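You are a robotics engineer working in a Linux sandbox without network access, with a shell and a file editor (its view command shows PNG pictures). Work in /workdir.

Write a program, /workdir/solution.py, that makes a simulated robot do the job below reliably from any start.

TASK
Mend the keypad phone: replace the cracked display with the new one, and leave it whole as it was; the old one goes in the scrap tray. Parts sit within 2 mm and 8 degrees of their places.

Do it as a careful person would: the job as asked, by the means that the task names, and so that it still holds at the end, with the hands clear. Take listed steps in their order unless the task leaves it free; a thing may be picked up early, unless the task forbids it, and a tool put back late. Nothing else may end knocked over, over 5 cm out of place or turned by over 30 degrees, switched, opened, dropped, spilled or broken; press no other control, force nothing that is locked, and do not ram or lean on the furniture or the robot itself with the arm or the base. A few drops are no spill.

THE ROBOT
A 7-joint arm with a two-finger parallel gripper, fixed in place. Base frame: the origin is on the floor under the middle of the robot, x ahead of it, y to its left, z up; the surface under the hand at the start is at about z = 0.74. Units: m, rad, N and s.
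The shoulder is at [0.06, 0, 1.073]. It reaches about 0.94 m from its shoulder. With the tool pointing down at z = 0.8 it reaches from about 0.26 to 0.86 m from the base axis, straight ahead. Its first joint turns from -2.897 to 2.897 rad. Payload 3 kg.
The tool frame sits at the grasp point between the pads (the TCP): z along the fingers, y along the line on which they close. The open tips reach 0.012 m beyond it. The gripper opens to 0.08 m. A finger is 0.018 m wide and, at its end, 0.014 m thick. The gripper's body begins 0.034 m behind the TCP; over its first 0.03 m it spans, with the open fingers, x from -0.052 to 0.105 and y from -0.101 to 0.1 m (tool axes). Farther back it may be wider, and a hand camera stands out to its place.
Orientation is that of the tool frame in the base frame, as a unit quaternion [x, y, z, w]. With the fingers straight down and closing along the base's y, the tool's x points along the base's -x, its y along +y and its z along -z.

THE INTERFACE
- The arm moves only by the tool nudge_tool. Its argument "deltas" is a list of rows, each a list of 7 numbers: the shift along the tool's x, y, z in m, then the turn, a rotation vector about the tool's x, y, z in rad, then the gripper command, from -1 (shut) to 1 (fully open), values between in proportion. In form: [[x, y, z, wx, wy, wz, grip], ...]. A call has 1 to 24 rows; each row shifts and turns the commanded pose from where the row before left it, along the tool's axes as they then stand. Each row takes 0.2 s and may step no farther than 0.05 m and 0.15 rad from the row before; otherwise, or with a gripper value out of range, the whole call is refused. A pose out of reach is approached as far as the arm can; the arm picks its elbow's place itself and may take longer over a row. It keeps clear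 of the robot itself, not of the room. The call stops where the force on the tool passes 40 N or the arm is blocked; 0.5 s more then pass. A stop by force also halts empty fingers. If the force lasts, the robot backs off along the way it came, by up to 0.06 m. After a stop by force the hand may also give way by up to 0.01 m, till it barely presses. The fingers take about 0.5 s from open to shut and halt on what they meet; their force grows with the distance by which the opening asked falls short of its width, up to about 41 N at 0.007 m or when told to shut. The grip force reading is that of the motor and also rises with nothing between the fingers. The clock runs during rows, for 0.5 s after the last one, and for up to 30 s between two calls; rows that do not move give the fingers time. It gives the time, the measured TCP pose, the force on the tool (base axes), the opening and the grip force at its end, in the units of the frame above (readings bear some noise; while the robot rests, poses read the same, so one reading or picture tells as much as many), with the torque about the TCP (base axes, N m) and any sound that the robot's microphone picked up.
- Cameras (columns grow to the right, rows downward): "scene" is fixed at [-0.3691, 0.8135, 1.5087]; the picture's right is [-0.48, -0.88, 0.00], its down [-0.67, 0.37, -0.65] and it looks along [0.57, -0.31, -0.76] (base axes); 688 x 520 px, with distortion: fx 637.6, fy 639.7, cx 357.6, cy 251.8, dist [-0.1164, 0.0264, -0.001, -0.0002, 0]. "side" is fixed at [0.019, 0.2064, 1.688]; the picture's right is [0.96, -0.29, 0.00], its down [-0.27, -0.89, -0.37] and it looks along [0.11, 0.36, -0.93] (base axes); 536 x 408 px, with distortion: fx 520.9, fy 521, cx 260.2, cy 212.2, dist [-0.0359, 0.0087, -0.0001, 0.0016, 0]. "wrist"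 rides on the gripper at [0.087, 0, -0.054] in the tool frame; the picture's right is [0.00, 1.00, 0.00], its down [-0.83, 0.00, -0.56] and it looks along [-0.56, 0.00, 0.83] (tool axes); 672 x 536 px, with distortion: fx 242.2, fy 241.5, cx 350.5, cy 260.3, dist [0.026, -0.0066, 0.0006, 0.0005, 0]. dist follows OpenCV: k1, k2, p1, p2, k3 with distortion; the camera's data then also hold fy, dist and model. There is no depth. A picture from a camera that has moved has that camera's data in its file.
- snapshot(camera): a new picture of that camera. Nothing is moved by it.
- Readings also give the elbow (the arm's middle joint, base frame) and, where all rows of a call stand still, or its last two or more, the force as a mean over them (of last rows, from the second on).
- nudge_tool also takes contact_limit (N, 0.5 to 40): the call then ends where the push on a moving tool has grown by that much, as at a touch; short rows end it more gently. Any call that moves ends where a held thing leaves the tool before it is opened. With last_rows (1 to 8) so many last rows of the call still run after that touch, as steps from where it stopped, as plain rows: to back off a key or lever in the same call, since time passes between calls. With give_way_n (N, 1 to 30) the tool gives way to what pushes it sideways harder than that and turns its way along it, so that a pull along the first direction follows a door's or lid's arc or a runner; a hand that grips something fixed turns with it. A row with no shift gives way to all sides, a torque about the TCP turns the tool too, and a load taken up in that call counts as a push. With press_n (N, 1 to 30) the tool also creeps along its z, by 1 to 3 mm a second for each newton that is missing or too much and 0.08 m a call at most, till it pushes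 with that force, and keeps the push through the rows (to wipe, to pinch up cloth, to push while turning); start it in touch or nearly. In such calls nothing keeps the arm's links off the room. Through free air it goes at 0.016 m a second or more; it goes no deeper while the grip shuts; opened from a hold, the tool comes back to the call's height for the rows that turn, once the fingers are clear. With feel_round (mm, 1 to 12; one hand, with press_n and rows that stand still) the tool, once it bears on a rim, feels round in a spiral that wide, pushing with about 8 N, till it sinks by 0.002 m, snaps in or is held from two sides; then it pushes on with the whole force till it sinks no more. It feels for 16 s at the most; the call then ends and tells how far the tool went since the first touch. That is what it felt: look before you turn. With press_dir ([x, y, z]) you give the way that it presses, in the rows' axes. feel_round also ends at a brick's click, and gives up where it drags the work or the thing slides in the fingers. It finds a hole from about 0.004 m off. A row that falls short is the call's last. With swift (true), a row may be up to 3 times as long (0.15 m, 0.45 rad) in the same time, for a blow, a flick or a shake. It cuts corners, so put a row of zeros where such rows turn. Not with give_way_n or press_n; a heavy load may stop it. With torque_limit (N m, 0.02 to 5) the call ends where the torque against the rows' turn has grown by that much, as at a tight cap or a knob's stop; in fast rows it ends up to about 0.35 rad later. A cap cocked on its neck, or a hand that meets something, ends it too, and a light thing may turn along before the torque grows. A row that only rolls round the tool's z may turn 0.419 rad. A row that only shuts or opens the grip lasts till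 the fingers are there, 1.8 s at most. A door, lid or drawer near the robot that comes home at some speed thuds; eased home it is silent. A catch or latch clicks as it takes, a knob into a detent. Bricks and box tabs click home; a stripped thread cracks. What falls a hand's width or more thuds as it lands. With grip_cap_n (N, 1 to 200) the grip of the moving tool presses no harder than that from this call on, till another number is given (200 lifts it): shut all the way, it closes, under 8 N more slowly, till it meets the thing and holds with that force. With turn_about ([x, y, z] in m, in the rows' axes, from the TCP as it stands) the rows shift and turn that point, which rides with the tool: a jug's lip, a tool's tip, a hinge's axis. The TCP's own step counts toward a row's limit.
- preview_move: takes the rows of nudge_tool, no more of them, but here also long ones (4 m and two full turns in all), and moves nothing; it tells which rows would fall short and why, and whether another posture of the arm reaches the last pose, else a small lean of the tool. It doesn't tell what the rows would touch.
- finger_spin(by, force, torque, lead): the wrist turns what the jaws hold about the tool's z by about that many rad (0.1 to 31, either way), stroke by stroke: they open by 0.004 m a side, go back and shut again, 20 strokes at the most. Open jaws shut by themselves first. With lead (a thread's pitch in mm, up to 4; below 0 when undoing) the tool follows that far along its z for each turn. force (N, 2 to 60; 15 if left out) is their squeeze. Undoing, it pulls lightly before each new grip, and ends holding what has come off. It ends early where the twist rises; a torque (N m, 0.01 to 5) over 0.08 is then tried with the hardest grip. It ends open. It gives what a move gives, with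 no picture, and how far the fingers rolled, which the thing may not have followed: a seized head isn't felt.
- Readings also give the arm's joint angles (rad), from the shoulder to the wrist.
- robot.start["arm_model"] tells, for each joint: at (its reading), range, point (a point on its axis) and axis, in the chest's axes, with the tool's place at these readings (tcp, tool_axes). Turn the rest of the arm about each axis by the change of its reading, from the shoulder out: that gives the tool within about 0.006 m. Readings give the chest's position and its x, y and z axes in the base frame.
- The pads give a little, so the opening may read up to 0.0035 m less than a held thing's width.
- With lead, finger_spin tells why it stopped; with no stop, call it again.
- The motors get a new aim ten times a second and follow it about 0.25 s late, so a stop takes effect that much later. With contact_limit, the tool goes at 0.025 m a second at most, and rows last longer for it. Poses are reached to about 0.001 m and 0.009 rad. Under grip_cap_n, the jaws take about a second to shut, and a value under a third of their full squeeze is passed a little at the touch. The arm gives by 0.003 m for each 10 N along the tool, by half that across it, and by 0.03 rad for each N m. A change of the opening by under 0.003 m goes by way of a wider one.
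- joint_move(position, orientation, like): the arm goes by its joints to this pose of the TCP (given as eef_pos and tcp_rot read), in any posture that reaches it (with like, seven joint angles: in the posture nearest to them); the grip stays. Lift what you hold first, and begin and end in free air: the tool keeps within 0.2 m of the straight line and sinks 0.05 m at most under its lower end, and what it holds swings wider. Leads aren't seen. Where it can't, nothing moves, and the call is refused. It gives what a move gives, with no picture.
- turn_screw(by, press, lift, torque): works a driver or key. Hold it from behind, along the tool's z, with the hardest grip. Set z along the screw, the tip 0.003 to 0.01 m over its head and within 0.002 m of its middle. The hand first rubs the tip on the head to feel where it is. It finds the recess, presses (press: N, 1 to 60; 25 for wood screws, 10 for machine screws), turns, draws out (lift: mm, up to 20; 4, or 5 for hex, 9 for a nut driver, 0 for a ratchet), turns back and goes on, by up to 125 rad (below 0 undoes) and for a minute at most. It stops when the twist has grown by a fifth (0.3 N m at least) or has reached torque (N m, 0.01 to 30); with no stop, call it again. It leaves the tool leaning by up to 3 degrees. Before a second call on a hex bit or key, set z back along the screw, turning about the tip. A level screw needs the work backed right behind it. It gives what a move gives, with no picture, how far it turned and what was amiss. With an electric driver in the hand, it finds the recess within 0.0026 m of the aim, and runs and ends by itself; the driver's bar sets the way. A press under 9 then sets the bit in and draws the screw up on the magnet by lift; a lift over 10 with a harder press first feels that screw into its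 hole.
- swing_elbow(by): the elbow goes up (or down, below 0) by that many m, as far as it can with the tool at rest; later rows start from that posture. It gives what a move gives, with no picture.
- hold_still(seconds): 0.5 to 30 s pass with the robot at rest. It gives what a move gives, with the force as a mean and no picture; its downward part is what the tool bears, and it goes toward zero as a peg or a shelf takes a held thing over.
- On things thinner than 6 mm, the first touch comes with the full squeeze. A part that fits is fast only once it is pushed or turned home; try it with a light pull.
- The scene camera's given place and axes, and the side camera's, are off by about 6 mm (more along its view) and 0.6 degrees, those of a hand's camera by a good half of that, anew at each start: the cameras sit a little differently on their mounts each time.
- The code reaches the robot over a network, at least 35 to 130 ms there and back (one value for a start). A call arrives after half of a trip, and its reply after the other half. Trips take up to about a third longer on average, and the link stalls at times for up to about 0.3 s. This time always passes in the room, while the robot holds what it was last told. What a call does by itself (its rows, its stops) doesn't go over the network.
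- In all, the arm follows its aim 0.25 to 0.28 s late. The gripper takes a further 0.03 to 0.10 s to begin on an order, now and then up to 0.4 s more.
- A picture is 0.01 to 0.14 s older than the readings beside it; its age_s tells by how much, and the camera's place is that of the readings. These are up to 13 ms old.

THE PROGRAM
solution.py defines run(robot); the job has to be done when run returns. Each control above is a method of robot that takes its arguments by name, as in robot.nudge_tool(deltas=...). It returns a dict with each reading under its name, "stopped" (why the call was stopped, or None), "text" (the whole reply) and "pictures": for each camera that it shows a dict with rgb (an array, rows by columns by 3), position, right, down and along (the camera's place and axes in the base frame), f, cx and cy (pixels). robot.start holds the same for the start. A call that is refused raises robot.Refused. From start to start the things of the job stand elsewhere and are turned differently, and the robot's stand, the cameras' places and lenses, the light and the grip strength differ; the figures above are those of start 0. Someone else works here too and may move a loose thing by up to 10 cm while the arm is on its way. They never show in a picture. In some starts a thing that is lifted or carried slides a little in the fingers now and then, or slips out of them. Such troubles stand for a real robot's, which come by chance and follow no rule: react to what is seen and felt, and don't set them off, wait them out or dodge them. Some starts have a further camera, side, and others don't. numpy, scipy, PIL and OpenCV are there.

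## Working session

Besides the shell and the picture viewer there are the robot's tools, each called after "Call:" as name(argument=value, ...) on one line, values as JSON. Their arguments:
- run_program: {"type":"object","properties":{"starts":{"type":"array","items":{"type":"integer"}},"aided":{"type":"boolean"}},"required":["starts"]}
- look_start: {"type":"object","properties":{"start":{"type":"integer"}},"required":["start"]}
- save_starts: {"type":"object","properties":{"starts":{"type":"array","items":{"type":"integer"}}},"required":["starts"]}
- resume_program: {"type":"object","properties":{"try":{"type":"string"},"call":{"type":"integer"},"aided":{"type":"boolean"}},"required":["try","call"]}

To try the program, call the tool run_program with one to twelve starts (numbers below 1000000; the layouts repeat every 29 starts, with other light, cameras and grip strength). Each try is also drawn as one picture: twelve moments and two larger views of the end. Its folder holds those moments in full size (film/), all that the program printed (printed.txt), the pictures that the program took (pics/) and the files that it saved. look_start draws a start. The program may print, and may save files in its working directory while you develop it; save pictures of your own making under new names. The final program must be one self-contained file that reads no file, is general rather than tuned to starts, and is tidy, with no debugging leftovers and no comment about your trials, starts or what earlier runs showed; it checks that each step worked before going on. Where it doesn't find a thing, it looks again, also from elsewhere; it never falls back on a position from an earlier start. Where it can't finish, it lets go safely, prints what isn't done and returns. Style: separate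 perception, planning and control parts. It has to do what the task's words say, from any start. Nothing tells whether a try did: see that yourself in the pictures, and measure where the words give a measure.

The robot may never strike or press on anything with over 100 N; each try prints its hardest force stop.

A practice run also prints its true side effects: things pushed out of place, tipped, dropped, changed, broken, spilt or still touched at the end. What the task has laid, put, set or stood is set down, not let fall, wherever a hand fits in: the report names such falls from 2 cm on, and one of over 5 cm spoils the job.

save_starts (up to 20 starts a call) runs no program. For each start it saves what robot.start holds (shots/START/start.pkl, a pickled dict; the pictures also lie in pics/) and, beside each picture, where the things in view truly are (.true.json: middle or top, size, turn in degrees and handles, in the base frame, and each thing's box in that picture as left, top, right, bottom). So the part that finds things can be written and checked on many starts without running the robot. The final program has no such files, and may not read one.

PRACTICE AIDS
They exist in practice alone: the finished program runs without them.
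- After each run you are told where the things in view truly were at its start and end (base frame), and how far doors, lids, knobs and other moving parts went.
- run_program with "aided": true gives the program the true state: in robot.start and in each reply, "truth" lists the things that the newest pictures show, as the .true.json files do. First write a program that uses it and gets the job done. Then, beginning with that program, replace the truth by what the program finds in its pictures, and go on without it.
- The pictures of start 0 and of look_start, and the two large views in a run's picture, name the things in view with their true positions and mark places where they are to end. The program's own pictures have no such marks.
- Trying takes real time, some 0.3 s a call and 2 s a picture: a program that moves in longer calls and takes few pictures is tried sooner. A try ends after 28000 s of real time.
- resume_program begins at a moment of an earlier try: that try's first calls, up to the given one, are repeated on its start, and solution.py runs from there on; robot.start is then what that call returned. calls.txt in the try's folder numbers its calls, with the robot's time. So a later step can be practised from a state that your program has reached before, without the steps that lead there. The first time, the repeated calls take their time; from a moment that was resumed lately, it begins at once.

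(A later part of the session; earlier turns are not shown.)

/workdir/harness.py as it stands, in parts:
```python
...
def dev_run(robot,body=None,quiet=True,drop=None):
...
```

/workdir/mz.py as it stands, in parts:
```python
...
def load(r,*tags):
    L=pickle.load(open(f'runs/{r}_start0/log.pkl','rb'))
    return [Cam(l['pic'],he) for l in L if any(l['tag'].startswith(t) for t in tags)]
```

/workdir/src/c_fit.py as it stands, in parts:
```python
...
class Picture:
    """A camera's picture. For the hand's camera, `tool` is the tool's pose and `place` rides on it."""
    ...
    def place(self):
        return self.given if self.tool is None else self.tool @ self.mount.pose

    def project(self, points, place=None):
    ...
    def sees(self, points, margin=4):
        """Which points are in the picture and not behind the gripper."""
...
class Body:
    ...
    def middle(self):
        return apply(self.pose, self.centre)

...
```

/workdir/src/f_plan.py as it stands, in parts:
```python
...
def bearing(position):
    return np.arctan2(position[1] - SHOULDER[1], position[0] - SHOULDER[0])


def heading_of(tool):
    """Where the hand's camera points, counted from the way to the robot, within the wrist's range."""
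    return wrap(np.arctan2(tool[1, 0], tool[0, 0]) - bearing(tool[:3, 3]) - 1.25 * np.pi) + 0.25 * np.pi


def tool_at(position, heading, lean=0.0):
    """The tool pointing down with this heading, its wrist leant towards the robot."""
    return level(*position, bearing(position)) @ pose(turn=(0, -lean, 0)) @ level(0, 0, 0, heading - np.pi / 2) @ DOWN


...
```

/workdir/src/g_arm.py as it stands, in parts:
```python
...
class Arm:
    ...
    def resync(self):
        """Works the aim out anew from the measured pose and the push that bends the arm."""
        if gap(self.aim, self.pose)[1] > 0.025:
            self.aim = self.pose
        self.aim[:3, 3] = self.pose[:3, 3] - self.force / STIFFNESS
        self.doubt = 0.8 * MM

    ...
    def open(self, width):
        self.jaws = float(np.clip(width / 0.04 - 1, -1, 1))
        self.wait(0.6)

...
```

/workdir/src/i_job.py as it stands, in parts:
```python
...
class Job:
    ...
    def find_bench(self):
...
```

```bash
cd /workdir && cat runs/031_start116/dev.txt runs/031_start116/moves.txt; cat runs/029_start116/dev.txt | cut -c1-400 | head -60; grep -h TEXT runs/031*/dev.txt | cut -c1-400; head -1 -q runs/031*/dev.txt
```

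```text
[0.939, -0.688, 1.065, 2.4, 0.639, 1.201, 1.625]
      TEXT swing_elbow 1 ['eef_pos: [-0.1728, 0.3724, 1.0583]', 'joint angles: [0.939, -0.688, 1.065, 2.4, 0.639, 1.201, 1.625]', 'elbow: [-0.0973, -0.0917, 1.3416]', 'out of reach, approached as far as the arm can: row 1']
      TEXT nudge_tool 2 ['eef_pos: [-0.0777, 0.4407, 1.0582]', 'joint angles: [0.178, -1.454, 1.148, 2.251, 1.204, 1.822, 0.316]', 'elbow: [-0.2566, 0.0193, 1.1423]', "out of reach, approached as far as the arm can: row 7 (row 7: the arm would meet the robot's body; short by 0.009 m and 0.052 rad)"]
      TEXT swing_elbow 3 ['eef_pos: [-0.0781, 0.4405, 1.0582]', 'joint angles: [0.18, -1.456, 1.148, 2.251, 1.203, 1.82, 0.319]', 'elbow: [-0.2566, 0.0193, 1.1423]', 'out of reach, approached as far as the arm can: row 1']
      TEXT nudge_tool 4 ['eef_pos: [0.0102, 0.5043, 1.0576]', 'joint angles: [-0.131, -1.44, 1.19, 2.114, 1.257, 1.826, -0.485]', 'elbow: [-0.2356, 0.1147, 1.1454]', "out of reach, approached as far as the arm can: row 7 (row 7: the arm would meet the robot's body; short by 0.011 m and 0.07 rad)"]
      TEXT swing_elbow 5 ['eef_pos: [0.01, 0.5041, 1.0576]', 'joint angles: [-0.131, -1.442, 1.189, 2.115, 1.257, 1.824, -0.482]', 'elbow: [-0.2398, 0.1149, 1.1426]', 'out of reach, approached as far as the arm can: row 1']
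      TEXT nudge_tool 6 ['eef_pos: [0.01, 0.5041, 1.0576]', 'joint angles: [-0.131, -1.442, 1.189, 2.115, 1.257, 1.826, -0.482]', 'elbow: [-0.2398, 0.1149, 1.1426]', "out of reach, approached as far as the arm can: row 1 (row 1: the arm would meet the robot's body; short by 0.014 m and 0.087 rad)"]
      TEXT swing_elbow 7 ['eef_pos: [0.01, 0.5041, 1.0576]', 'joint angles: [-0.131, -1.442, 1.189, 2.115, 1.257, 1.826, -0.482]', 'elbow: [-0.2398, 0.1149, 1.1426]', 'out of reach, approached as far as the arm can: row 1']
NOT DONE Mishap('the arm did not get to where it was sent') ['scrap the old display', 'fit the cover', 'fit the keypad', 'fit the rocker', 'fit the frame', 'fit the speaker', 'fit the new display']
calls 7 pics 0 sim 13.3 real 15
1  1 d [0 0 0] {'by': 0.3} [-172.8  372.4 1058.3] [0.0, 1.0, 0.0, 0.0] [-0.2, -0.2, -0.2] 0.0798  
2  20 d [-241.4  -26.4  118.4]  [ -77.7  440.7 1058.2] [-0.334, 0.943, -0.002, -0.001] [1.1, 0.3, 0.1] 0.0798  
3  1 d [0 0 0] {'by': 0.3} [ -78.1  440.5 1058.2] [-0.333, 0.943, -0.002, -0.001] [-0.7, -0.1, 0.7] 0.0798  
4  14 d [-133.2  -64.5  117.8]  [  10.2  504.3 1057.6] [-0.611, 0.791, 0.001, -0.002] [0.4, 0.1, 0.5] 0.0798  
5  1 d [0 0 0] {'by': 0.3} [  10.   504.1 1057.6] [-0.611, 0.792, 0.001, -0.001] [-0.1, -0.3, 0.0] 0.0798  
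6  8 d [-31.5 -31.  117.5]  [  10.   504.1 1057.6] [-0.611, 0.792, 0.001, -0.001] [-0.4, 0.2, -0.7] 0.0798  
7  1 d [0 0 0] {'by': 0.3} [  10.   504.1 1057.6] [-0.611, 0.792, 0.001, -0.001] [0.0, -0.4, 0.4] 0.0798  
time_s: 0.0
eef_pos: [-0.1728, 0.3724, 1.0583]
tcp_rot: [0.0, 1.0, 0.0, 0.0]
contact_force: [-0.4, 0.1, -0.7]
ft_torque: [-0.02, 0.01, 0.0]
opening: 0.0798
gripper_force: 0.1
joint angles: [0.939, -0.688, 1.065, 2.4, 0.639, 1.201, 1.625]
elbow: [-0.0973, -0.0917, 1.3416]
chest position: [-0.0001, -0.0001, 1.073]
chest axes: [[1.0, 0.0, 0.0], [0.0, 1.0, 0.0], [0.0, 0.0, 1.0]]
aim [  46.    530.    940.    127.28 -127.28   -0.  ]
time_s: 6.4
eef_pos: [-0.0781, 0.4406, 1.0585]
tcp_rot: [-0.334, 0.943, -0.002, 0.001]
contact_force: [0.5, -0.2, 0.2]
ft_torque: [0.0, -0.02, -0.02]
opening: 0.0798
gripper_force: 0.0
joint angles: [0.182, -1.456, 1.147, 2.251, 1.203, 1.819, 0.319]
elbow: [-0.255, 0.0189, 1.1433]
out of reach, approached as far as the arm can: row 7 (row 7: the arm would meet the robot's body; short by 0.009 m and 0.052 rad)
joints allow a turn about the tool's z of: [1.745, 0.0]
chest position: [-0.0001, -0.0001, 1.073]
chest axes: [[1.0, -0.0001, 0.0], [0.0001, 1.0, 0.0], [0.0, 0.0, 1.0]]
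place_phone [117.18 593.8  769.68   0.     0.     0.19]
aim [ 95.91 545.63 857.68 -40.82 166.22  28.63]
time_s: 9.3
eef_pos: [-0.0327, 0.468, 1.0042]
tcp_rot: [-0.309, 0.95, 0.043, 0.014]
contact_force: [0.7, 0.5, 0.5]
ft_torque: [0.03, 0.01, 0.0]
opening: 0.0798
gripper_force: 0.0
joint angles: [0.059, -1.691, 1.215, 2.337, 1.47, 1.841, 0.248]
elbow: [-0.262, 0.0602, 1.0646]
out of reach, approached as far as the arm can: row 3 (row 3: the arm would meet the robot's body; short by 0.022 m and 0.035 rad)
joints allow a turn about the tool's z of: [0.524, 0.0]
chest position: [-0.0001, -0.0001, 1.073]
chest axes: [[1.0, -0.0001, 0.0], [0.0001, 1.0, 0.0], [0.0, 0.0, 1.0]]
aim [ 95.91 545.63 857.68 -40.82 166.22  28.63]
time_s: 10.1
eef_pos: [-0.0331, 0.468, 1.0043]
tcp_rot: [-0.309, 0.95, 0.043, 0.015]
contact_force: [0.5, 0.1, -0.6]
ft_torque: [-0.01, 0.01, 0.02]
opening: 0.0798
gripper_force: 0.1
joint angles: [0.061, -1.691, 1.215, 2.337, 1.468, 1.84, 0.25]
elbow: [-0.2606, 0.0594, 1.0634]
out of reach, approached as far as the arm can: row 1 (row 1: the arm would meet the robot's body; short by 0.028 m and 0.035 rad)
joints allow a turn about the tool's z of: [0.524, 0.0]
chest position: [-0.0001, -0.0001, 1.073]
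chest axes: [[1.0, 0.0, 0.0], [0.0, 1.0, 0.0], [0.0, 0.0, 1.0]]
NOT DONE Mishap('the arm did not get to where it was sent') ['scrap the old display', 'fit the cover', 'fit the keypad', 'fit the rocker', 'fit the frame', 'fit the speaker', 'fit the new display']
calls 4 pics 1 sim 10.1 real 11
      TEXT swing_elbow 1 ['eef_pos: [-0.1728, 0.3724, 1.0583]', 'joint angles: [0.939, -0.688, 1.065, 2.4, 0.639, 1.201, 1.625]', 'elbow: [-0.0973, -0.0917, 1.3416]', 'out of reach, approached as far as the arm can: row 1']
      TEXT nudge_tool 2 ['eef_pos: [-0.0777, 0.4407, 1.0582]', 'joint angles: [0.178, -1.454, 1.148, 2.251, 1.204, 1.822, 0.316]', 'elbow: [-0.2566, 0.0193, 1.1423]', "out of reach, approached as far as the arm can: row 7 (row 7: the arm would meet the robot's body; short by 0.009 m and 0.052 rad)"]
      TEXT swing_elbow 3 ['eef_pos: [-0.0781, 0.4405, 1.0582]', 'joint angles: [0.18, -1.456, 1.148, 2.251, 1.203, 1.82, 0.319]', 'elbow: [-0.2566, 0.0193, 1.1423]', 'out of reach, approached as far as the arm can: row 1']
      TEXT nudge_tool 4 ['eef_pos: [0.0102, 0.5043, 1.0576]', 'joint angles: [-0.131, -1.44, 1.19, 2.114, 1.257, 1.826, -0.485]', 'elbow: [-0.2356, 0.1147, 1.1454]', "out of reach, approached as far as the arm can: row 7 (row 7: the arm would meet the robot's body; short by 0.011 m and 0.07 rad)"]
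      TEXT swing_elbow 5 ['eef_pos: [0.01, 0.5041, 1.0576]', 'joint angles: [-0.131, -1.442, 1.189, 2.115, 1.257, 1.824, -0.482]', 'elbow: [-0.2398, 0.1149, 1.1426]', 'out of reach, approached as far as the arm can: row 1']
      TEXT nudge_tool 6 ['eef_pos: [0.01, 0.5041, 1.0576]', 'joint angles: [-0.131, -1.442, 1.189, 2.115, 1.257, 1.826, -0.482]', 'elbow: [-0.2398, 0.1149, 1.1426]', "out of reach, approached as far as the arm can: row 1 (row 1: the arm would meet the robot's body; short by 0.014 m and 0.087 rad)"]
      TEXT swing_elbow 7 ['eef_pos: [0.01, 0.5041, 1.0576]', 'joint angles: [-0.131, -1.442, 1.189, 2.115, 1.257, 1.826, -0.482]', 'elbow: [-0.2398, 0.1149, 1.1426]', 'out of reach, approached as far as the arm can: row 1']
      TEXT swing_elbow 1 ['eef_pos: [0.0099, 0.4905, 1.0685]', 'joint angles: [1.33, -0.168, 0.33, 2.257, 0.061, 1.045, 1.627]', 'elbow: [0.0426, 0.0305, 1.397]', 'out of reach, approached as far as the arm can: row 1']
      TEXT swing_elbow 1 ['eef_pos: [0.3552, -0.3303, 1.0724]', 'joint angles: [-0.347, -0.351, -0.464, 2.402, -0.176, 1.065, -0.7]', 'elbow: [0.0085, -0.0183, 1.3971]', 'out of reach, approached as far as the arm can: row 1']
      TEXT swing_elbow 1 ['eef_pos: [0.3241, 0.1879, 1.0974]', 'joint angles: [0.602, -0.742, 0.014, 2.67, 0.01, 1.213, 0.609]', 'elbow: [-0.0674, -0.086, 1.3619]', 'out of reach, approached as far as the arm can: row 1']
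      TEXT swing_elbow 1 ['eef_pos: [-0.1339, 0.5391, 1.0285]', 'joint angles: [2.171, 0.12, -0.264, 2.035, 0.037, 0.99, 1.89]', 'elbow: [0.0123, 0.1103, 1.3794]', 'out of reach, approached as far as the arm can: row 1']
      TEXT swing_elbow 1 ['eef_pos: [0.3668, -0.2041, 1.0103]', 'joint angles: [-0.258, -0.501, -0.335, 2.714, -0.201, 0.915, -0.431]', 'elbow: [-0.0277, -0.0065, 1.3897]', 'out of reach, approached as far as the arm can: row 1']
[0.939, -0.688, 1.065, 2.4, 0.639, 1.201, 1.625]
[0.763, -0.248, 0.867, 2.251, 0.216, 1.063, 1.508]
[0.059, -0.473, -0.827, 2.389, -0.382, 1.115, -0.536]
[0.602, -0.742, 0.014, 2.67, 0.01, 1.213, 0.609]
[2.171, 0.12, -0.264, 2.035, 0.037, 0.99, 1.89]
[-0.113, -0.531, -0.48, 2.709, -0.295, 0.934, -0.356]
```

View /workdir/runs/031_start116/film.png

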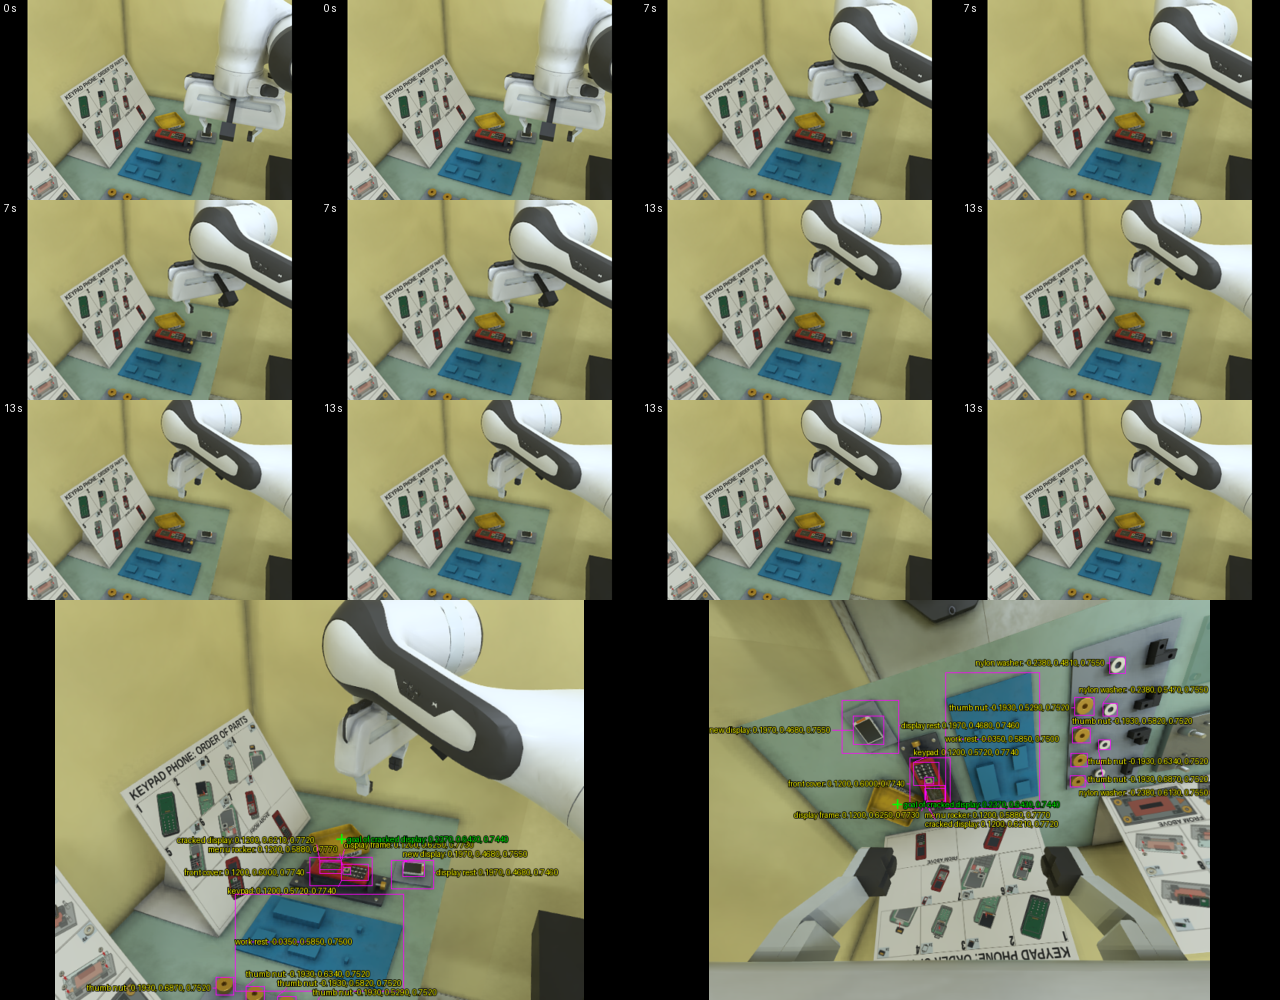

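```bash
cd /workdir && cat > solution.py <<'EOF'
import sys
sys.path.insert(0,'/workdir')
from harness import *
def body(job):
    R=job.robot; A=job.arm
    print(R.start['joint angles'])
    T=A.pose; b=bearing(T[:3,3]); h=heading_of(T)
    for goal in (T, tool_at(SHOULDER+(0.48*np.cos(b),0.48*np.sin(b),0),h)):
        try:
            r=R.joint_move(position=goal[:3,3].tolist(),orientation=Rotation.from_matrix(goal[:3,:3]).as_quat().tolist(),like=[b,-0.2,0,2.3,0,1.0,-h])
            print(r['text']); A.reading=r; A.resync(); break
        except R.Refused as e: print('REFUSED',e)
    job.find_bench()
    print(job.arm.reading['joint angles'])
def run(robot): dev_run(robot,body)
EOF
```

```text
(no output)
```

Call:
run_program(starts=[116], aided=true)

```text
start 116: the program ran to its end; ended at 14 s after 9 calls; force stops 0; side effects: none; picture: runs/032_start116/film.png
truly, at the start (base frame, m): new display middle [0.197, 0.468, 0.755], turned 8.0 degrees; keypad middle [0.12, 0.572, 0.774], turned 0.0 degrees; menu rocker middle [0.12, 0.588, 0.777], turned 0.0 degrees; display frame middle [0.12, 0.625, 0.773], turned 0.0 degrees; front cover middle [0.12, 0.6, 0.774], turned 0.0 degrees; cracked display middle [0.12, 0.621, 0.772], turned 0.0 degrees; scrap top [0.237, 0.643, 0.744], turned -46.0 degrees; nylon washer middle [-0.238, 0.481, 0.755], turned 0.0 degrees; thumb nut middle [-0.193, 0.529, 0.752], turned 180.0 degrees; corner block middle [-0.301, 0.48, 0.753], turned 0.0 degrees; nylon washer middle [-0.238, 0.547, 0.755], turned 0.0 degrees; thumb nut middle [-0.193, 0.582, 0.752], turned 180.0 degrees; corner block middle [-0.298, 0.546, 0.753], turned 90.0 degrees; fittings board middle [-0.25, 0.58, 0.746], turned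 0.0 degrees; nylon washer middle [-0.238, 0.613, 0.755], turned 0.0 degrees; thumb nut middle [-0.193, 0.634, 0.752], turned 180.0 degrees
truly, at the end (base frame, m): new display middle [0.197, 0.468, 0.755], turned 8.0 degrees; keypad middle [0.12, 0.572, 0.774], turned 0.0 degrees; menu rocker middle [0.12, 0.588, 0.777], turned 0.0 degrees; display frame middle [0.12, 0.625, 0.773], turned 0.0 degrees; front cover middle [0.12, 0.6, 0.774], turned 0.0 degrees; cracked display middle [0.12, 0.621, 0.772], turned 0.0 degrees; scrap top [0.237, 0.643, 0.744], turned -46.0 degrees; work rest middle [-0.035, 0.585, 0.75], turned 0.0 degrees; thumb nut middle [-0.193, 0.529, 0.752], turned 180.0 degrees; display rest middle [0.197, 0.468, 0.746], turned 5.0 degrees; thumb nut middle [-0.193, 0.582, 0.752], turned 180.0 degrees; thumb nut middle [-0.193, 0.634, 0.752], turned 180.0 degrees; nylon washer middle [-0.238, 0.481, 0.755], turned 0.0 degrees; nylon washer middle [-0.238, 0.547, 0.755], turned 0.0 degrees; nylon washer middle [-0.238, 0.613, 0.755], turned 0.0 degrees; thumb nut middle [-0.193, 0.687, 0.752], turned 180.0 degrees
ot get to where it was sent') ['scrap the old display', 'fit the cover', 'fit the keypad', 'fit the rocker', 'fit the frame', 'fit the speaker', 'fit the new display']
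calls 7 pics 0 sim 13.6 real 13
```

```bash
cd /workdir && cat runs/032_start116/dev.txt | cut -c1-400; head -3 runs/032_start116/moves.txt
```

```text
[0.939, -0.688, 1.065, 2.4, 0.639, 1.201, 1.625]
REFUSED it found no way there; nothing moved
REFUSED it found no way there; nothing moved
      TEXT swing_elbow 1 ['eef_pos: [-0.1728, 0.3724, 1.0583]', 'joint angles: [0.939, -0.688, 1.065, 2.4, 0.639, 1.201, 1.625]', 'elbow: [-0.0973, -0.0917, 1.3416]', 'out of reach, approached as far as the arm can: row 1']
      TEXT nudge_tool 2 ['eef_pos: [-0.0778, 0.4409, 1.0588]', 'joint angles: [0.18, -1.452, 1.147, 2.251, 1.203, 1.82, 0.319]', 'elbow: [-0.2566, 0.0193, 1.1433]', "out of reach, approached as far as the arm can: row 7 (row 7: the arm would meet the robot's body; short by 0.009 m and 0.052 rad)"]
      TEXT swing_elbow 3 ['eef_pos: [-0.0781, 0.4407, 1.0587]', 'joint angles: [0.18, -1.454, 1.147, 2.251, 1.203, 1.82, 0.321]', 'elbow: [-0.2578, 0.0187, 1.143]', 'out of reach, approached as far as the arm can: row 1']
      TEXT nudge_tool 4 ['eef_pos: [0.0105, 0.5036, 1.0571]', 'joint angles: [-0.129, -1.445, 1.189, 2.115, 1.253, 1.822, -0.482]', 'elbow: [-0.2356, 0.1164, 1.1432]', "out of reach, approached as far as the arm can: row 7 (row 7: the arm would meet the robot's body; short by 0.011 m and 0.07 rad)"]
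      TEXT swing_elbow 5 ['eef_pos: [0.0103, 0.5034, 1.0572]', 'joint angles: [-0.127, -1.447, 1.189, 2.117, 1.253, 1.822, -0.48]', 'elbow: [-0.2398, 0.1139, 1.1416]', 'out of reach, approached as far as the arm can: row 1']
      TEXT nudge_tool 6 ['eef_pos: [0.0095, 0.5038, 1.0583]', 'joint angles: [-0.127, -1.443, 1.187, 2.114, 1.251, 1.822, -0.476]', 'elbow: [-0.238, 0.115, 1.1463]', "out of reach, approached as far as the arm can: row 2 (row 2: the arm would meet the robot's body; short by 0.014 m and 0.087 rad)"]
      TEXT swing_elbow 7 ['eef_pos: [0.0095, 0.5038, 1.0583]', 'joint angles: [-0.127, -1.443, 1.187, 2.114, 1.251, 1.822, -0.476]', 'elbow: [-0.238, 0.115, 1.1463]', 'out of reach, approached as far as the arm can: row 1']
NOT DONE Mishap('the arm did not get to where it was sent') ['scrap the old display', 'fit the cover', 'fit the keypad', 'fit the rocker', 'fit the frame', 'fit the speaker', 'fit the new display']
calls 7 pics 0 sim 13.6 real 13
1  1 d [0 0 0] {'by': 0.3} [-172.8  372.4 1058.3] [0.0, 1.0, 0.0, 0.0] [-0.2, -0.2, -0.2] 0.0798  
2  20 d [-241.4  -26.4  118.4]  [ -77.8  440.9 1058.8] [-0.333, 0.943, -0.001, -0.001] [0.9, 0.2, 0.1] 0.0798  
3  1 d [0 0 0] {'by': 0.3} [ -78.1  440.7 1058.7] [-0.332, 0.943, -0.002, -0.001] [-0.7, -0.1, 0.7] 0.0798  
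```

Call:
save_starts(starts=[116])

```text
shots/116: start.pkl, pics/000_scene.true.json, pics/000_wrist.true.json, pics/000_side.true.json
```

```bash
cd /workdir && python - <<'EOF'
import pickle,numpy as np
S=pickle.load(open('shots/116/start.pkl','rb'))
for k,v in S.items():
    if k=='pictures':
        for c,p in v.items(): print(c,p['position'],p['along'])
    else: print(k,v)
EOF
ls shots/116/pics runs/032_start116/film
```

```text
stopped None
text time_s: 0.0
eef_pos: [-0.1728, 0.3724, 1.0583]
tcp_rot: [0.0, 1.0, 0.0, 0.0]
contact_force: [-0.4, 0.1, -0.7]
ft_torque: [-0.02, 0.01, 0.0]
opening: 0.0798
gripper_force: 0.1
joint angles: [0.939, -0.688, 1.065, 2.4, 0.639, 1.201, 1.625]
elbow: [-0.0973, -0.0917, 1.3416]
chest position: [-0.0001, -0.0001, 1.073]
chest axes: [[1.0, 0.0, 0.0], [0.0, 1.0, 0.0], [0.0, 0.0, 1.0]]
time_s 0.0
eef_pos [-0.1728, 0.3724, 1.0583]
tcp_rot [0.0, 1.0, 0.0, 0.0]
contact_force [-0.4, 0.1, -0.7]
ft_torque [-0.02, 0.01, 0.0]
opening 0.0798
gripper_force 0.1
joint angles [0.939, -0.688, 1.065, 2.4, 0.639, 1.201, 1.625]
elbow [-0.0973, -0.0917, 1.3416]
chest position [-0.0001, -0.0001, 1.073]
chest axes [[1.0, 0.0, 0.0], [0.0, 1.0, 0.0], [0.0, 0.0, 1.0]]
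scene [-0.6161  0.3652  1.3775] [ 0.815   0.2926 -0.5001]
wrist [-0.26    0.3716  1.1117] [ 0.5623 -0.0019 -0.8269]
side [-0.9774  0.7172  2.0858] [ 0.6644 -0.1193 -0.7378]
arm_model {'at': [0.93881, -0.68731, 1.06413, 2.40035, 0.63809, 1.20061, 1.62438], 'range': [[-2.86234, 2.86234], [-1.72788, 1.72788], [-2.86234, 2.86234], [0.10472, 3.03687], [-2.86234, 2.86234], [-0.57596, 3.12414], [-3.64774, 2.07694]], 'point': [[0.06, 0.0, 0.0], [0.06, 0.0, 0.0], [-0.0584, -0.1617, 0.2443], [-0.0984, -0.0942, 0.2697], [-0.168, 0.2846, 0.1923], [-0.168, 0.2846, 0.1923], [-0.1728, 0.3724, 0.0853]], 'axis': [[0.0, 0.0, 1.0], [-0.8068, 0.5908, 0.0], [-0.3748, -0.5119, 0.773], [-0.7908, -0.2587, -0.5547], [-0.0503, 0.9307, -0.3623], [-0.9986, -0.0537, 0.0005], [-0.0005, -0.0006, -1.0]], 'slides': [False, False, False, False, False, False, False], 'tcp': [-0.1728, 0.3723, -0.0147], 'tool_axes': [[-1.0, -0.0002, 0.0005], [-0.0002, 1.0, -0.0006], [-0.0005, -0.0006, -1.0]]}
runs/032_start116/film:
00_0s.png
01_0s.png
02_8s.png
03_8s.png
04_8s.png
05_8s.png
06_13s.png
07_13s.png
08_13s.png
09_13s.png
10_14s.png
11_14s.png

shots/116/pics:
000_scene.json
000_scene.png
000_scene.true.json
000_side.json
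000_side.png
000_side.true.json
000_wrist.json
000_wrist.png
000_wrist.true.json
```

View /workdir/shots/116/pics/000_side.png

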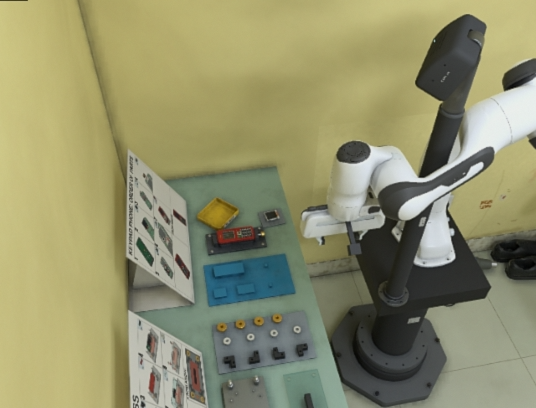

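```bash
cd /workdir && python - <<'EOF'
import pickle,glob,numpy as np,re
rows=[]
for f in glob.glob('shots/*/start.pkl'):
    S=pickle.load(open(f,'rb')); s=int(f.split('/')[1])
    p=np.array(S['eef_pos']); b=np.arctan2(p[1],p[0]-.06)
    rows.append((s%29,s,round(b,2),round(float(np.hypot(p[1],p[0]-.06)),3),S['joint angles'],S['elbow'],S['pictures']['scene']['position']))
for r in sorted(rows): print(*r)
EOF
```

```text
0 0 1.94 0.504 [1.435, -0.093, 0.503, 2.279, 0.056, 0.944, 1.902] [0.025, 0.0481, 1.3946] [-0.3691  0.8135  1.5087]
0 116 2.13 0.439 [0.939, -0.688, 1.065, 2.4, 0.639, 1.201, 1.625] [-0.0973, -0.0917, 1.3416] [-0.6161  0.3652  1.3775]
0 145 1.31 0.469 [1.293, -0.216, 0.012, 2.356, 0.003, 1.002, 1.304] [0.0634, 0.0131, 1.4] [-0.4733  0.3448  1.418 ]
0 174 1.06 0.528 [1.026, -0.075, 0.033, 2.1, 0.003, 1.117, 1.058] [0.088, 0.0493, 1.3917] [-0.5407  0.3626  1.3209]
0 203 1.36 0.533 [1.346, -0.04, 0.014, 2.121, 0.0, 1.061, 1.36] [0.0735, 0.0691, 1.3923] [-0.5031  0.335   1.3748]
0 232 1.48 0.527 [1.449, -0.052, 0.035, 2.154, 0.003, 1.037, 1.482] [0.0675, 0.0687, 1.3955] [-0.4668  0.3967  1.4377]
0 261 0.73 0.416 [0.723, -0.401, 0.009, 2.482, 0.003, 1.063, 0.728] [0.0247, -0.0339, 1.3941] [-0.5058  0.11    1.7971]
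1 1 -0.17 0.344 [-0.162, -0.579, -0.012, 2.773, -0.009, 0.948, -0.168] [-0.0445, 0.0177, 1.383] [-0.0952  0.2217  1.8938]
1 146 -0.92 0.486 [-0.881, -0.155, -0.035, 2.313, -0.007, 0.986, -0.913] [0.0792, -0.0244, 1.4002] [0.5399 0.008  1.5384]
1 175 -0.84 0.443 [0.059, -0.473, -0.827, 2.389, -0.382, 1.115, -0.536] [-0.0308, -0.0649, 1.3799] [0.496  0.018  1.5439]
1 204 -0.59 0.368 [-0.113, -0.531, -0.48, 2.709, -0.295, 0.934, -0.356] [-0.0437, -0.0265, 1.3845] [0.6571 0.0591 1.4879]
2 2 1.17 0.422 [1.134, -0.391, 0.033, 2.442, 0.014, 1.093, 1.159] [0.0385, -0.0382, 1.3986] [-0.1967  0.61    1.4605]
2 147 1.67 0.493 [0.763, -0.248, 0.867, 2.251, 0.216, 1.063, 1.508] [-0.0036, 0.0264, 1.3905] [-0.2765  0.7442  1.4651]
3 3 0.86 0.444 [0.852, -0.311, 0.003, 2.4, 0.002, 1.051, 0.855] [0.0472, -0.0114, 1.3966] [-0.1173  0.2164  1.3455]
4 4 -0.01 0.422 [0.002, -0.372, -0.014, 2.482, -0.007, 1.031, -0.009] [0.0215, -0.0019, 1.3981] [-0.2651  0.4631  1.7424]
5 5 0.91 0.499 [0.904, -0.094, 0.003, 2.292, 0.0, 0.944, 0.908] [0.0921, 0.0437, 1.3956] [-0.2656  0.6585  1.6261]
6 6 0.25 0.427 [0.239, -0.286, 0.01, 2.546, 0.003, 0.881, 0.248] [0.0483, 0.0005, 1.3984] [0.0787 0.2672 1.5179]
7 7 1.19 0.525 [1.187, -0.016, 0.002, 2.211, 0.0, 0.946, 1.189] [0.0876, 0.0723, 1.3883] [0.152  0.0164 1.5909]
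8 8 -0.01 0.434 [0.002, -0.26, -0.014, 2.527, -0.005, 0.874, -0.009] [0.0597, 0.0008, 1.4016] [0.0366 0.2633 1.6237]
9 9 0.13 0.439 [0.124, -0.323, 0.007, 2.426, 0.002, 1.038, 0.129] [0.0377, -0.002, 1.3977] [-0.0746  0.6974  1.3675]
10 10 0.77 0.463 [0.77, -0.225, 0.003, 2.384, 0.0, 0.983, 0.771] [0.0668, 0.0065, 1.3975] [-0.3726  0.3248  1.4554]
10 155 0.99 0.503 [0.97, -0.14, 0.014, 2.203, 0.002, 1.079, 0.983] [0.0816, 0.031, 1.3999] [-0.2998  0.3906  1.5299]
10 184 0.62 0.324 [0.602, -0.742, 0.014, 2.67, 0.01, 1.213, 0.609] [-0.0674, -0.086, 1.3619] [-0.5358  0.4357  1.4198]
10 213 1.18 0.454 [1.171, -0.288, 0.007, 2.358, 0.002, 1.072, 1.178] [0.056, -0.0104, 1.4] [-0.3101  0.3111  1.4981]
11 11 0.46 0.381 [0.422, -0.522, 0.038, 2.567, 0.021, 1.098, 0.445] [-0.0189, -0.035, 1.3842] [0.0871 0.2973 1.5412]
12 12 0.97 0.524 [0.962, -0.04, 0.005, 2.196, 0.0, 0.988, 0.967] [0.098, 0.0574, 1.3914] [0.0659 0.6362 1.5558]
13 13 1.34 0.411 [1.316, -0.396, 0.026, 2.527, 0.012, 1.011, 1.335] [0.0474, -0.0443, 1.3974] [-0.3766  0.6508  1.7664]
14 14 0.83 0.423 [0.827, -0.4, 0.002, 2.416, 0.0, 1.126, 0.829] [0.0259, -0.0378, 1.3967] [-0.1192  0.068   1.352 ]
15 15 0.55 0.48 [0.545, -0.147, 0.002, 2.358, 0.0, 0.93, 0.546] [0.0897, 0.0188, 1.3968] [-0.2704 -0.0429  1.5622]
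16 16 1.84 0.422 [1.295, -0.337, 0.545, 2.562, 0.223, 0.883, 1.672] [0.0072, -0.0286, 1.3956] [-0.3331  0.7112  1.5266]
16 161 1.45 0.466 [1.297, -0.251, 0.15, 2.323, 0.042, 1.068, 1.421] [0.0474, 0.0039, 1.3989] [-0.2657  0.2771  1.3758]
16 190 1.15 0.507 [1.136, -0.105, 0.014, 2.232, 0.002, 1.012, 1.15] [0.0826, 0.0439, 1.3938] [-0.1752  0.4235  1.5239]
16 219 0.59 0.411 [0.576, -0.372, 0.014, 2.557, 0.007, 0.956, 0.586] [0.0273, -0.0202, 1.3982] [-0.3633  0.3662  1.3714]
17 17 0.69 0.437 [0.654, -0.311, 0.031, 2.454, 0.012, 0.998, 0.679] [0.0461, -0.0076, 1.3976] [0.0108 0.23   1.4461]
18 18 0.78 0.441 [0.775, -0.283, 0.005, 2.466, 0.002, 0.958, 0.778] [0.0534, -0.0068, 1.3991] [-0.3576  0.1114  1.6681]
19 19 1.78 0.427 [1.079, -0.49, 0.628, 2.386, 0.304, 1.18, 1.531] [-0.0236, -0.0562, 1.3835] [0.399  0.6465 1.3182]
20 20 0.11 0.333 [0.195, -0.689, -0.077, 2.709, -0.054, 1.122, 0.161] [-0.0758, -0.0362, 1.3707] [0.0547 0.0557 1.5866]
21 21 0.4 0.4 [0.387, -0.464, 0.014, 2.499, 0.007, 1.107, 0.398] [-0.0044, -0.0237, 1.3931] [-0.1884  0.3594  1.5409]
22 22 0.2 0.441 [0.553, -0.328, -0.333, 2.424, -0.124, 1.03, 0.302] [0.0477, -0.0388, 1.3959] [-0.2007  0.0926  1.3033]
23 23 1.42 0.396 [1.36, -0.48, 0.056, 2.515, 0.028, 1.107, 1.395] [0.0387, -0.0697, 1.3917] [-0.0402  0.2616  1.6456]
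24 24 0.69 0.438 [0.656, -0.33, 0.035, 2.424, 0.014, 1.045, 0.684] [0.041, -0.0162, 1.3983] [-0.5027  0.1898  1.7896]
24 169 1.96 0.505 [1.438, -0.159, 0.501, 2.187, 0.086, 1.096, 1.895] [0.0233, 0.0264, 1.3969] [-0.4825  0.0724  1.3453]
24 198 1.92 0.573 [2.171, 0.12, -0.264, 2.035, 0.037, 0.99, 1.89] [0.0132, 0.1066, 1.3783] [-0.3816  0.6784  1.5732]
24 227 1.54 0.425 [1.159, -0.332, 0.377, 2.534, 0.152, 0.922, 1.426] [0.0226, -0.0164, 1.3982] [-0.3484  0.628   1.4883]
25 25 1.0 0.441 [0.988, -0.225, 0.012, 2.517, 0.003, 0.85, 0.998] [0.0663, 0.0066, 1.3972] [0.1851 0.5696 1.5915]
25 170 1.16 0.501 [1.133, -0.126, 0.026, 2.248, 0.003, 1.019, 1.157] [0.0754, 0.0371, 1.3973] [0.3161 0.8277 1.5674]
26 26 1.31 0.438 [1.29, -0.304, 0.023, 2.457, 0.007, 0.986, 1.307] [0.0543, -0.0121, 1.3981] [-0.3216  0.6478  1.7826]
27 27 1.09 0.41 [1.075, -0.321, 0.019, 2.609, 0.009, 0.853, 1.089] [0.05, -0.0167, 1.3979] [-0.172   0.698   1.3034]
28 28 0.85 0.443 [0.934, -0.278, -0.084, 2.457, -0.026, 0.96, 0.867] [0.0602, -0.0112, 1.399] [0.1065 0.5393 1.5788]
28 173 1.29 0.436 [1.285, -0.281, 0.002, 2.496, 0.0, 0.927, 1.286] [0.059, -0.0068, 1.3981] [-0.0199  0.6477  1.5047]
```

```bash
cd /workdir && cat > t24.py <<'EOF'
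from harness import *
S=pickle.load(open('shots/116/start.pkl','rb'))
P=Picture(S['pictures']['side'])
def ray(u,v):
    n=cv2.undistortPoints(np.array([[[u,v]]],float),np.array([[P.focal[0],0,P.middle[0]],[0,P.focal[1],P.middle[1]],[0,0,1]]),P.dist)[0,0]
    return P.place[:3,:3]@np.r_[n,1]
def at(u,v,z):
    r=ray(u,v); return P.place[:3,3]+r*(z-P.place[2,3])/r[2]
for z in (0.70,0.74,0.78): print('foot',at(393,296,z),'base',at(432,252,z))
for z in (1.4,1.5,1.6,1.7): print('top',at(452,110,z),at(452,55,z))
ims=[]
for f in sorted(glob.glob('shots/*/start.pkl'),key=lambda f:int(f.split('/')[1])):
    S=pickle.load(open(f,'rb')); s=f.split('/')[1]
    for c in ('side','scene'):
        if c in S['pictures']:
            p=S['pictures'][c]; Q=Picture(p)
            if Q.sees(np.array([[0.0,0.2,1.0]]))[0]:
                im=cv2.resize(np.asarray(p['rgb'])[...,::-1],(300,228)); cv2.putText(im,s+c,(5,20),0,0.6,(0,0,255),2); ims.append(im)
    print(s,S['pictures'].get('side',{}).get('position'),end='; ')
print(len(ims))
ims=ims[:30]; ims+=[ims[0]*0]*(-len(ims)%5)
cv2.imwrite('v/masts.png',np.vstack([np.hstack(ims[i:i+5]) for i in range(0,len(ims),5)]))
EOF
python t24.py
```

```text
foot [-0.14  0.15  0.7 ] base [-0.   -0.03  0.7 ]
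foot [-0.17  0.17  0.74] base [-0.03 -0.01  0.74]
foot [-0.19  0.19  0.78] base [-0.06  0.01  0.78]
top [-0.14  0.16  1.4 ] [0.06 0.07 1.4 ]
top [-0.27  0.24  1.5 ] [-0.09  0.16  1.5 ]
top [-0.39  0.32  1.6 ] [-0.24  0.26  1.6 ]
top [-0.51  0.4   1.7 ] [-0.39  0.35  1.7 ]
0 [0.02 0.21 1.69]; 1 [0.59 0.09 1.61]; 2 [-0.92 -0.24  2.34]; 3 [-0.77  0.53  1.75]; 4 [0.6  0.01 1.71]; 5 [0.51 0.23 1.69]; 6 [-0.28 -0.18  2.08]; 7 [-0.16 -0.28  2.2 ]; 8 [-0.4  -0.2   2.13]; 9 [-0.73 -0.03  1.76]; 10 [-0.89  0.09  1.94]; 11 [-0.62  0.57  1.9 ]; 12 [0.64 0.21 1.67]; 13 [0.57 0.21 1.75]; 14 [-0.7  -0.18  1.75]; 15 [-0.06  0.57  1.39]; 16 [0.29 0.29 1.71]; 17 [-0.24  0.75  1.68]; 18 [-0.13  0.66  1.44]; 19 [-0.56  0.67  1.76]; 20 [-0.33 -0.22  2.17]; 21 [-0.78 -0.2   1.83]; 22 [-0.26 -0.33  2.13]; 23 [-0.25 -0.21  2.25]; 24 [-0.28  0.69  1.53]; 25 [-0.31  0.51  2.2 ]; 26 [0.29 0.07 1.68]; 27 [0.44 0.06 2.  ]; 28 [-0.28  0.73  2.19]; 116 [-0.98  0.72  2.09]; 145 [-1.18 -0.45  2.19]; 146 [ 0.09 -0.62  1.67]; 147 [-0.5   0.25  1.12]; 155 [-0.88  0.57  2.06]; 161 [-1.18 -0.18  2.1 ]; 169 [-0.38  0.83  1.51]; 170 [0.44 0.06 1.72]; 173 [-0.27  1.31  1.93]; 174 [-0.99 -0.24  1.69]; 175 [ 0.03 -0.52  1.66]; 184 [-0.99 -0.11  1.85]; 190 [-0.66  0.67  2.1 ]; 198 [0.26 0.19 1.71]; 203 [-0.9  -0.26  1.79]; 204 [ 0.   -0.4   2.03]; 213 [-0.79  0.02  2.  ]; 219 [-1.02 -0.4   2.23]; 227 [0.33 0.28 1.7 ]; 232 [-0.68 -0.    2.14]; 261 [-0.25  0.81  1.54]; 50
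```

View /workdir/v/masts.png

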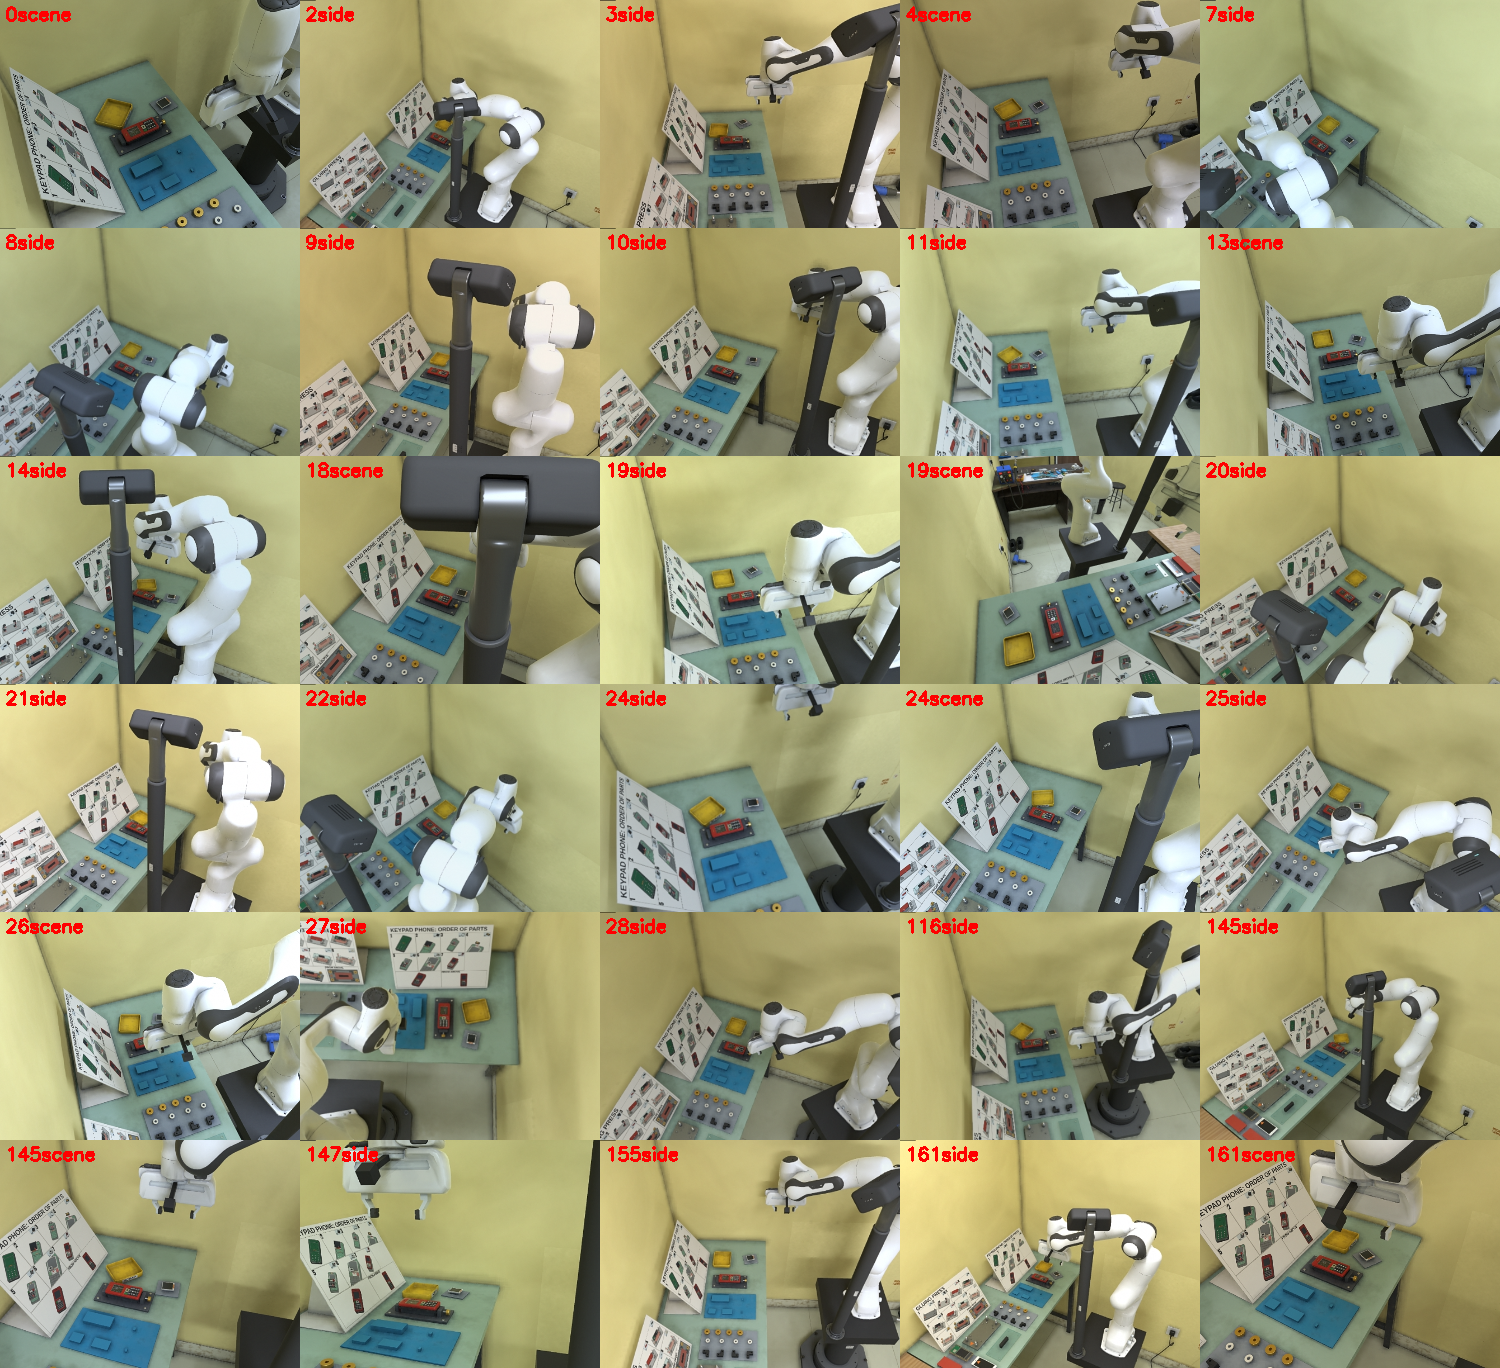

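```bash
cd /workdir && cat > solution.py <<'EOF'
import sys
sys.path.insert(0,'/workdir')
from harness import *
def body(job):
    R=job.robot; A=job.arm
    print(R.start['joint angles'])
    for b,r,z,h in ((1.4,0.48,1.07,-1.4),(1.4,0.48,1.07,0),(0.8,0.48,1.07,0),(0.0,0.48,1.07,0),(0.8,0.4,1.3,-1),(0.8,0.4,1.5,-1)):
        goal=tool_at(np.r_[SHOULDER[:2]+(r*np.cos(b),r*np.sin(b)),z],h)
        try:
            r=R.joint_move(position=goal[:3,3].tolist(),orientation=Rotation.from_matrix(goal[:3,:3]).as_quat().tolist(),like=[b,-0.2,0,2.3,0,1.0,-h])
            print(b,z,h,r['text']); A.reading=r; A.resync(); break
        except R.Refused as e: print('REFUSED',b,z,h,e)
    else: return
    job.find_bench()
    print(job.arm.reading['joint angles'])
def run(robot): dev_run(robot,body)
EOF
```

```text
(no output)
```

Call:
run_program(starts=[116], aided=true)

```text
start 116: the program ran to its end; ended at 1 s after 6 calls; force stops 0; side effects: none; picture: runs/034_start116/film.png
truly, at the start (base frame, m): new display middle [0.197, 0.468, 0.755], turned 8.0 degrees; keypad middle [0.12, 0.572, 0.774], turned 0.0 degrees; menu rocker middle [0.12, 0.588, 0.777], turned 0.0 degrees; display frame middle [0.12, 0.625, 0.773], turned 0.0 degrees; front cover middle [0.12, 0.6, 0.774], turned 0.0 degrees; cracked display middle [0.12, 0.621, 0.772], turned 0.0 degrees; scrap top [0.237, 0.643, 0.744], turned -46.0 degrees; nylon washer middle [-0.238, 0.481, 0.755], turned 0.0 degrees; thumb nut middle [-0.193, 0.529, 0.752], turned 180.0 degrees; corner block middle [-0.301, 0.48, 0.753], turned 0.0 degrees; nylon washer middle [-0.238, 0.547, 0.755], turned 0.0 degrees; thumb nut middle [-0.193, 0.582, 0.752], turned 180.0 degrees; corner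 block middle [-0.298, 0.546, 0.753], turned 90.0 degrees; fittings board middle [-0.25, 0.58, 0.746], turned 0.0 degrees; nylon washer middle [-0.238, 0.613, 0.755], turned 0.0 degrees; thumb nut middle [-0.193, 0.634, 0.752], turned 180.0 degrees
truly, at the end (base frame, m): new display middle [0.197, 0.468, 0.755], turned 8.0 degrees; keypad middle [0.12, 0.572, 0.774], turned 0.0 degrees; menu rocker middle [0.12, 0.588, 0.777], turned 0.0 degrees; display frame middle [0.12, 0.625, 0.773], turned 0.0 degrees; front cover middle [0.12, 0.6, 0.774], turned 0.0 degrees; cracked display middle [0.12, 0.621, 0.772], turned 0.0 degrees; scrap top [0.237, 0.643, 0.744], turned -46.0 degrees; nylon washer middle [-0.238, 0.481, 0.755], turned 0.0 degrees; thumb nut middle [-0.193, 0.529, 0.752], turned 180.0 degrees; corner block middle [-0.301, 0.48, 0.753], turned 0.0 degrees; nylon washer middle [-0.238, 0.547, 0.755], turned 0.0 degrees; thumb nut middle [-0.193, 0.582, 0.752], turned 180.0 degrees; corner block middle [-0.298, 0.546, 0.753], turned 90.0 degrees; fittings board middle [-0.25, 0.58, 0.746], turned 0.0 degrees; nylon washer middle [-0.238, 0.613, 0.755], turned 0.0 degrees; thumb nut middle [-0.193, 0.634, 0.752], turned 180.0 degrees
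MENDED
calls 0 pics 0 sim 0.0 real 14
```

```bash
cd /workdir && cat runs/033_start116/dev.txt | cut -c1-400; head -3 runs/033_start116/moves.txt
```

```text
cat: runs/033_start116/dev.txt: No such file or directory
head: cannot open 'runs/033_start116/moves.txt' for reading: No such file or directory
```

```bash
cd /workdir && cat runs/034_start116/dev.txt | cut -c1-400; cat > t25.py <<'EOF'
from harness import *
# mast axis from several outside views: print pixel ray planes
for s in (145,161,2,116):
    S=pickle.load(open(f'shots/{s}/start.pkl','rb'))
    p=S['pictures']['side']; P=Picture(p); im=cv2.resize(np.ascontiguousarray(np.asarray(p['rgb'])[...,::-1]),None,fx=1.5,fy=1.5)
    for (x,y),c in (((-0.17,0.17),(0,0,255)),((-0.1,0.15),(0,255,0)),((-0.06,0.15),(255,0,0)),((0.06,0),(0,255,255))):
        uv=P.project(np.array([(x,y,z) for z in np.arange(0.74,1.6,0.1)]))*1.5
        for u in uv: cv2.circle(im,(int(u[0]),int(u[1])),2,c,-1)
    cv2.imwrite(f'v/m{s}.png',cv2.resize(im,(800,610)))
I=[cv2.imread(f'v/m{s}.png') for s in (145,161,2,116)]
cv2.imwrite('v/mast2.png',np.vstack([np.hstack(I[:2]),np.hstack(I[2:])]))
EOF
python t25.py
```

```text
[0.939, -0.688, 1.065, 2.4, 0.639, 1.201, 1.625]
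REFUSED 1.4 1.07 -1.4 it found no way there; nothing moved
REFUSED 1.4 1.07 0 it found no way there; nothing moved
REFUSED 0.8 1.07 0 it found no way there; nothing moved
REFUSED 0.0 1.07 0 it found no way there; nothing moved
REFUSED 0.8 1.3 -1 it found no way there; nothing moved
REFUSED 0.8 1.5 -1 it found no way there; nothing moved
MENDED
calls 0 pics 0 sim 0.0 real 14
```

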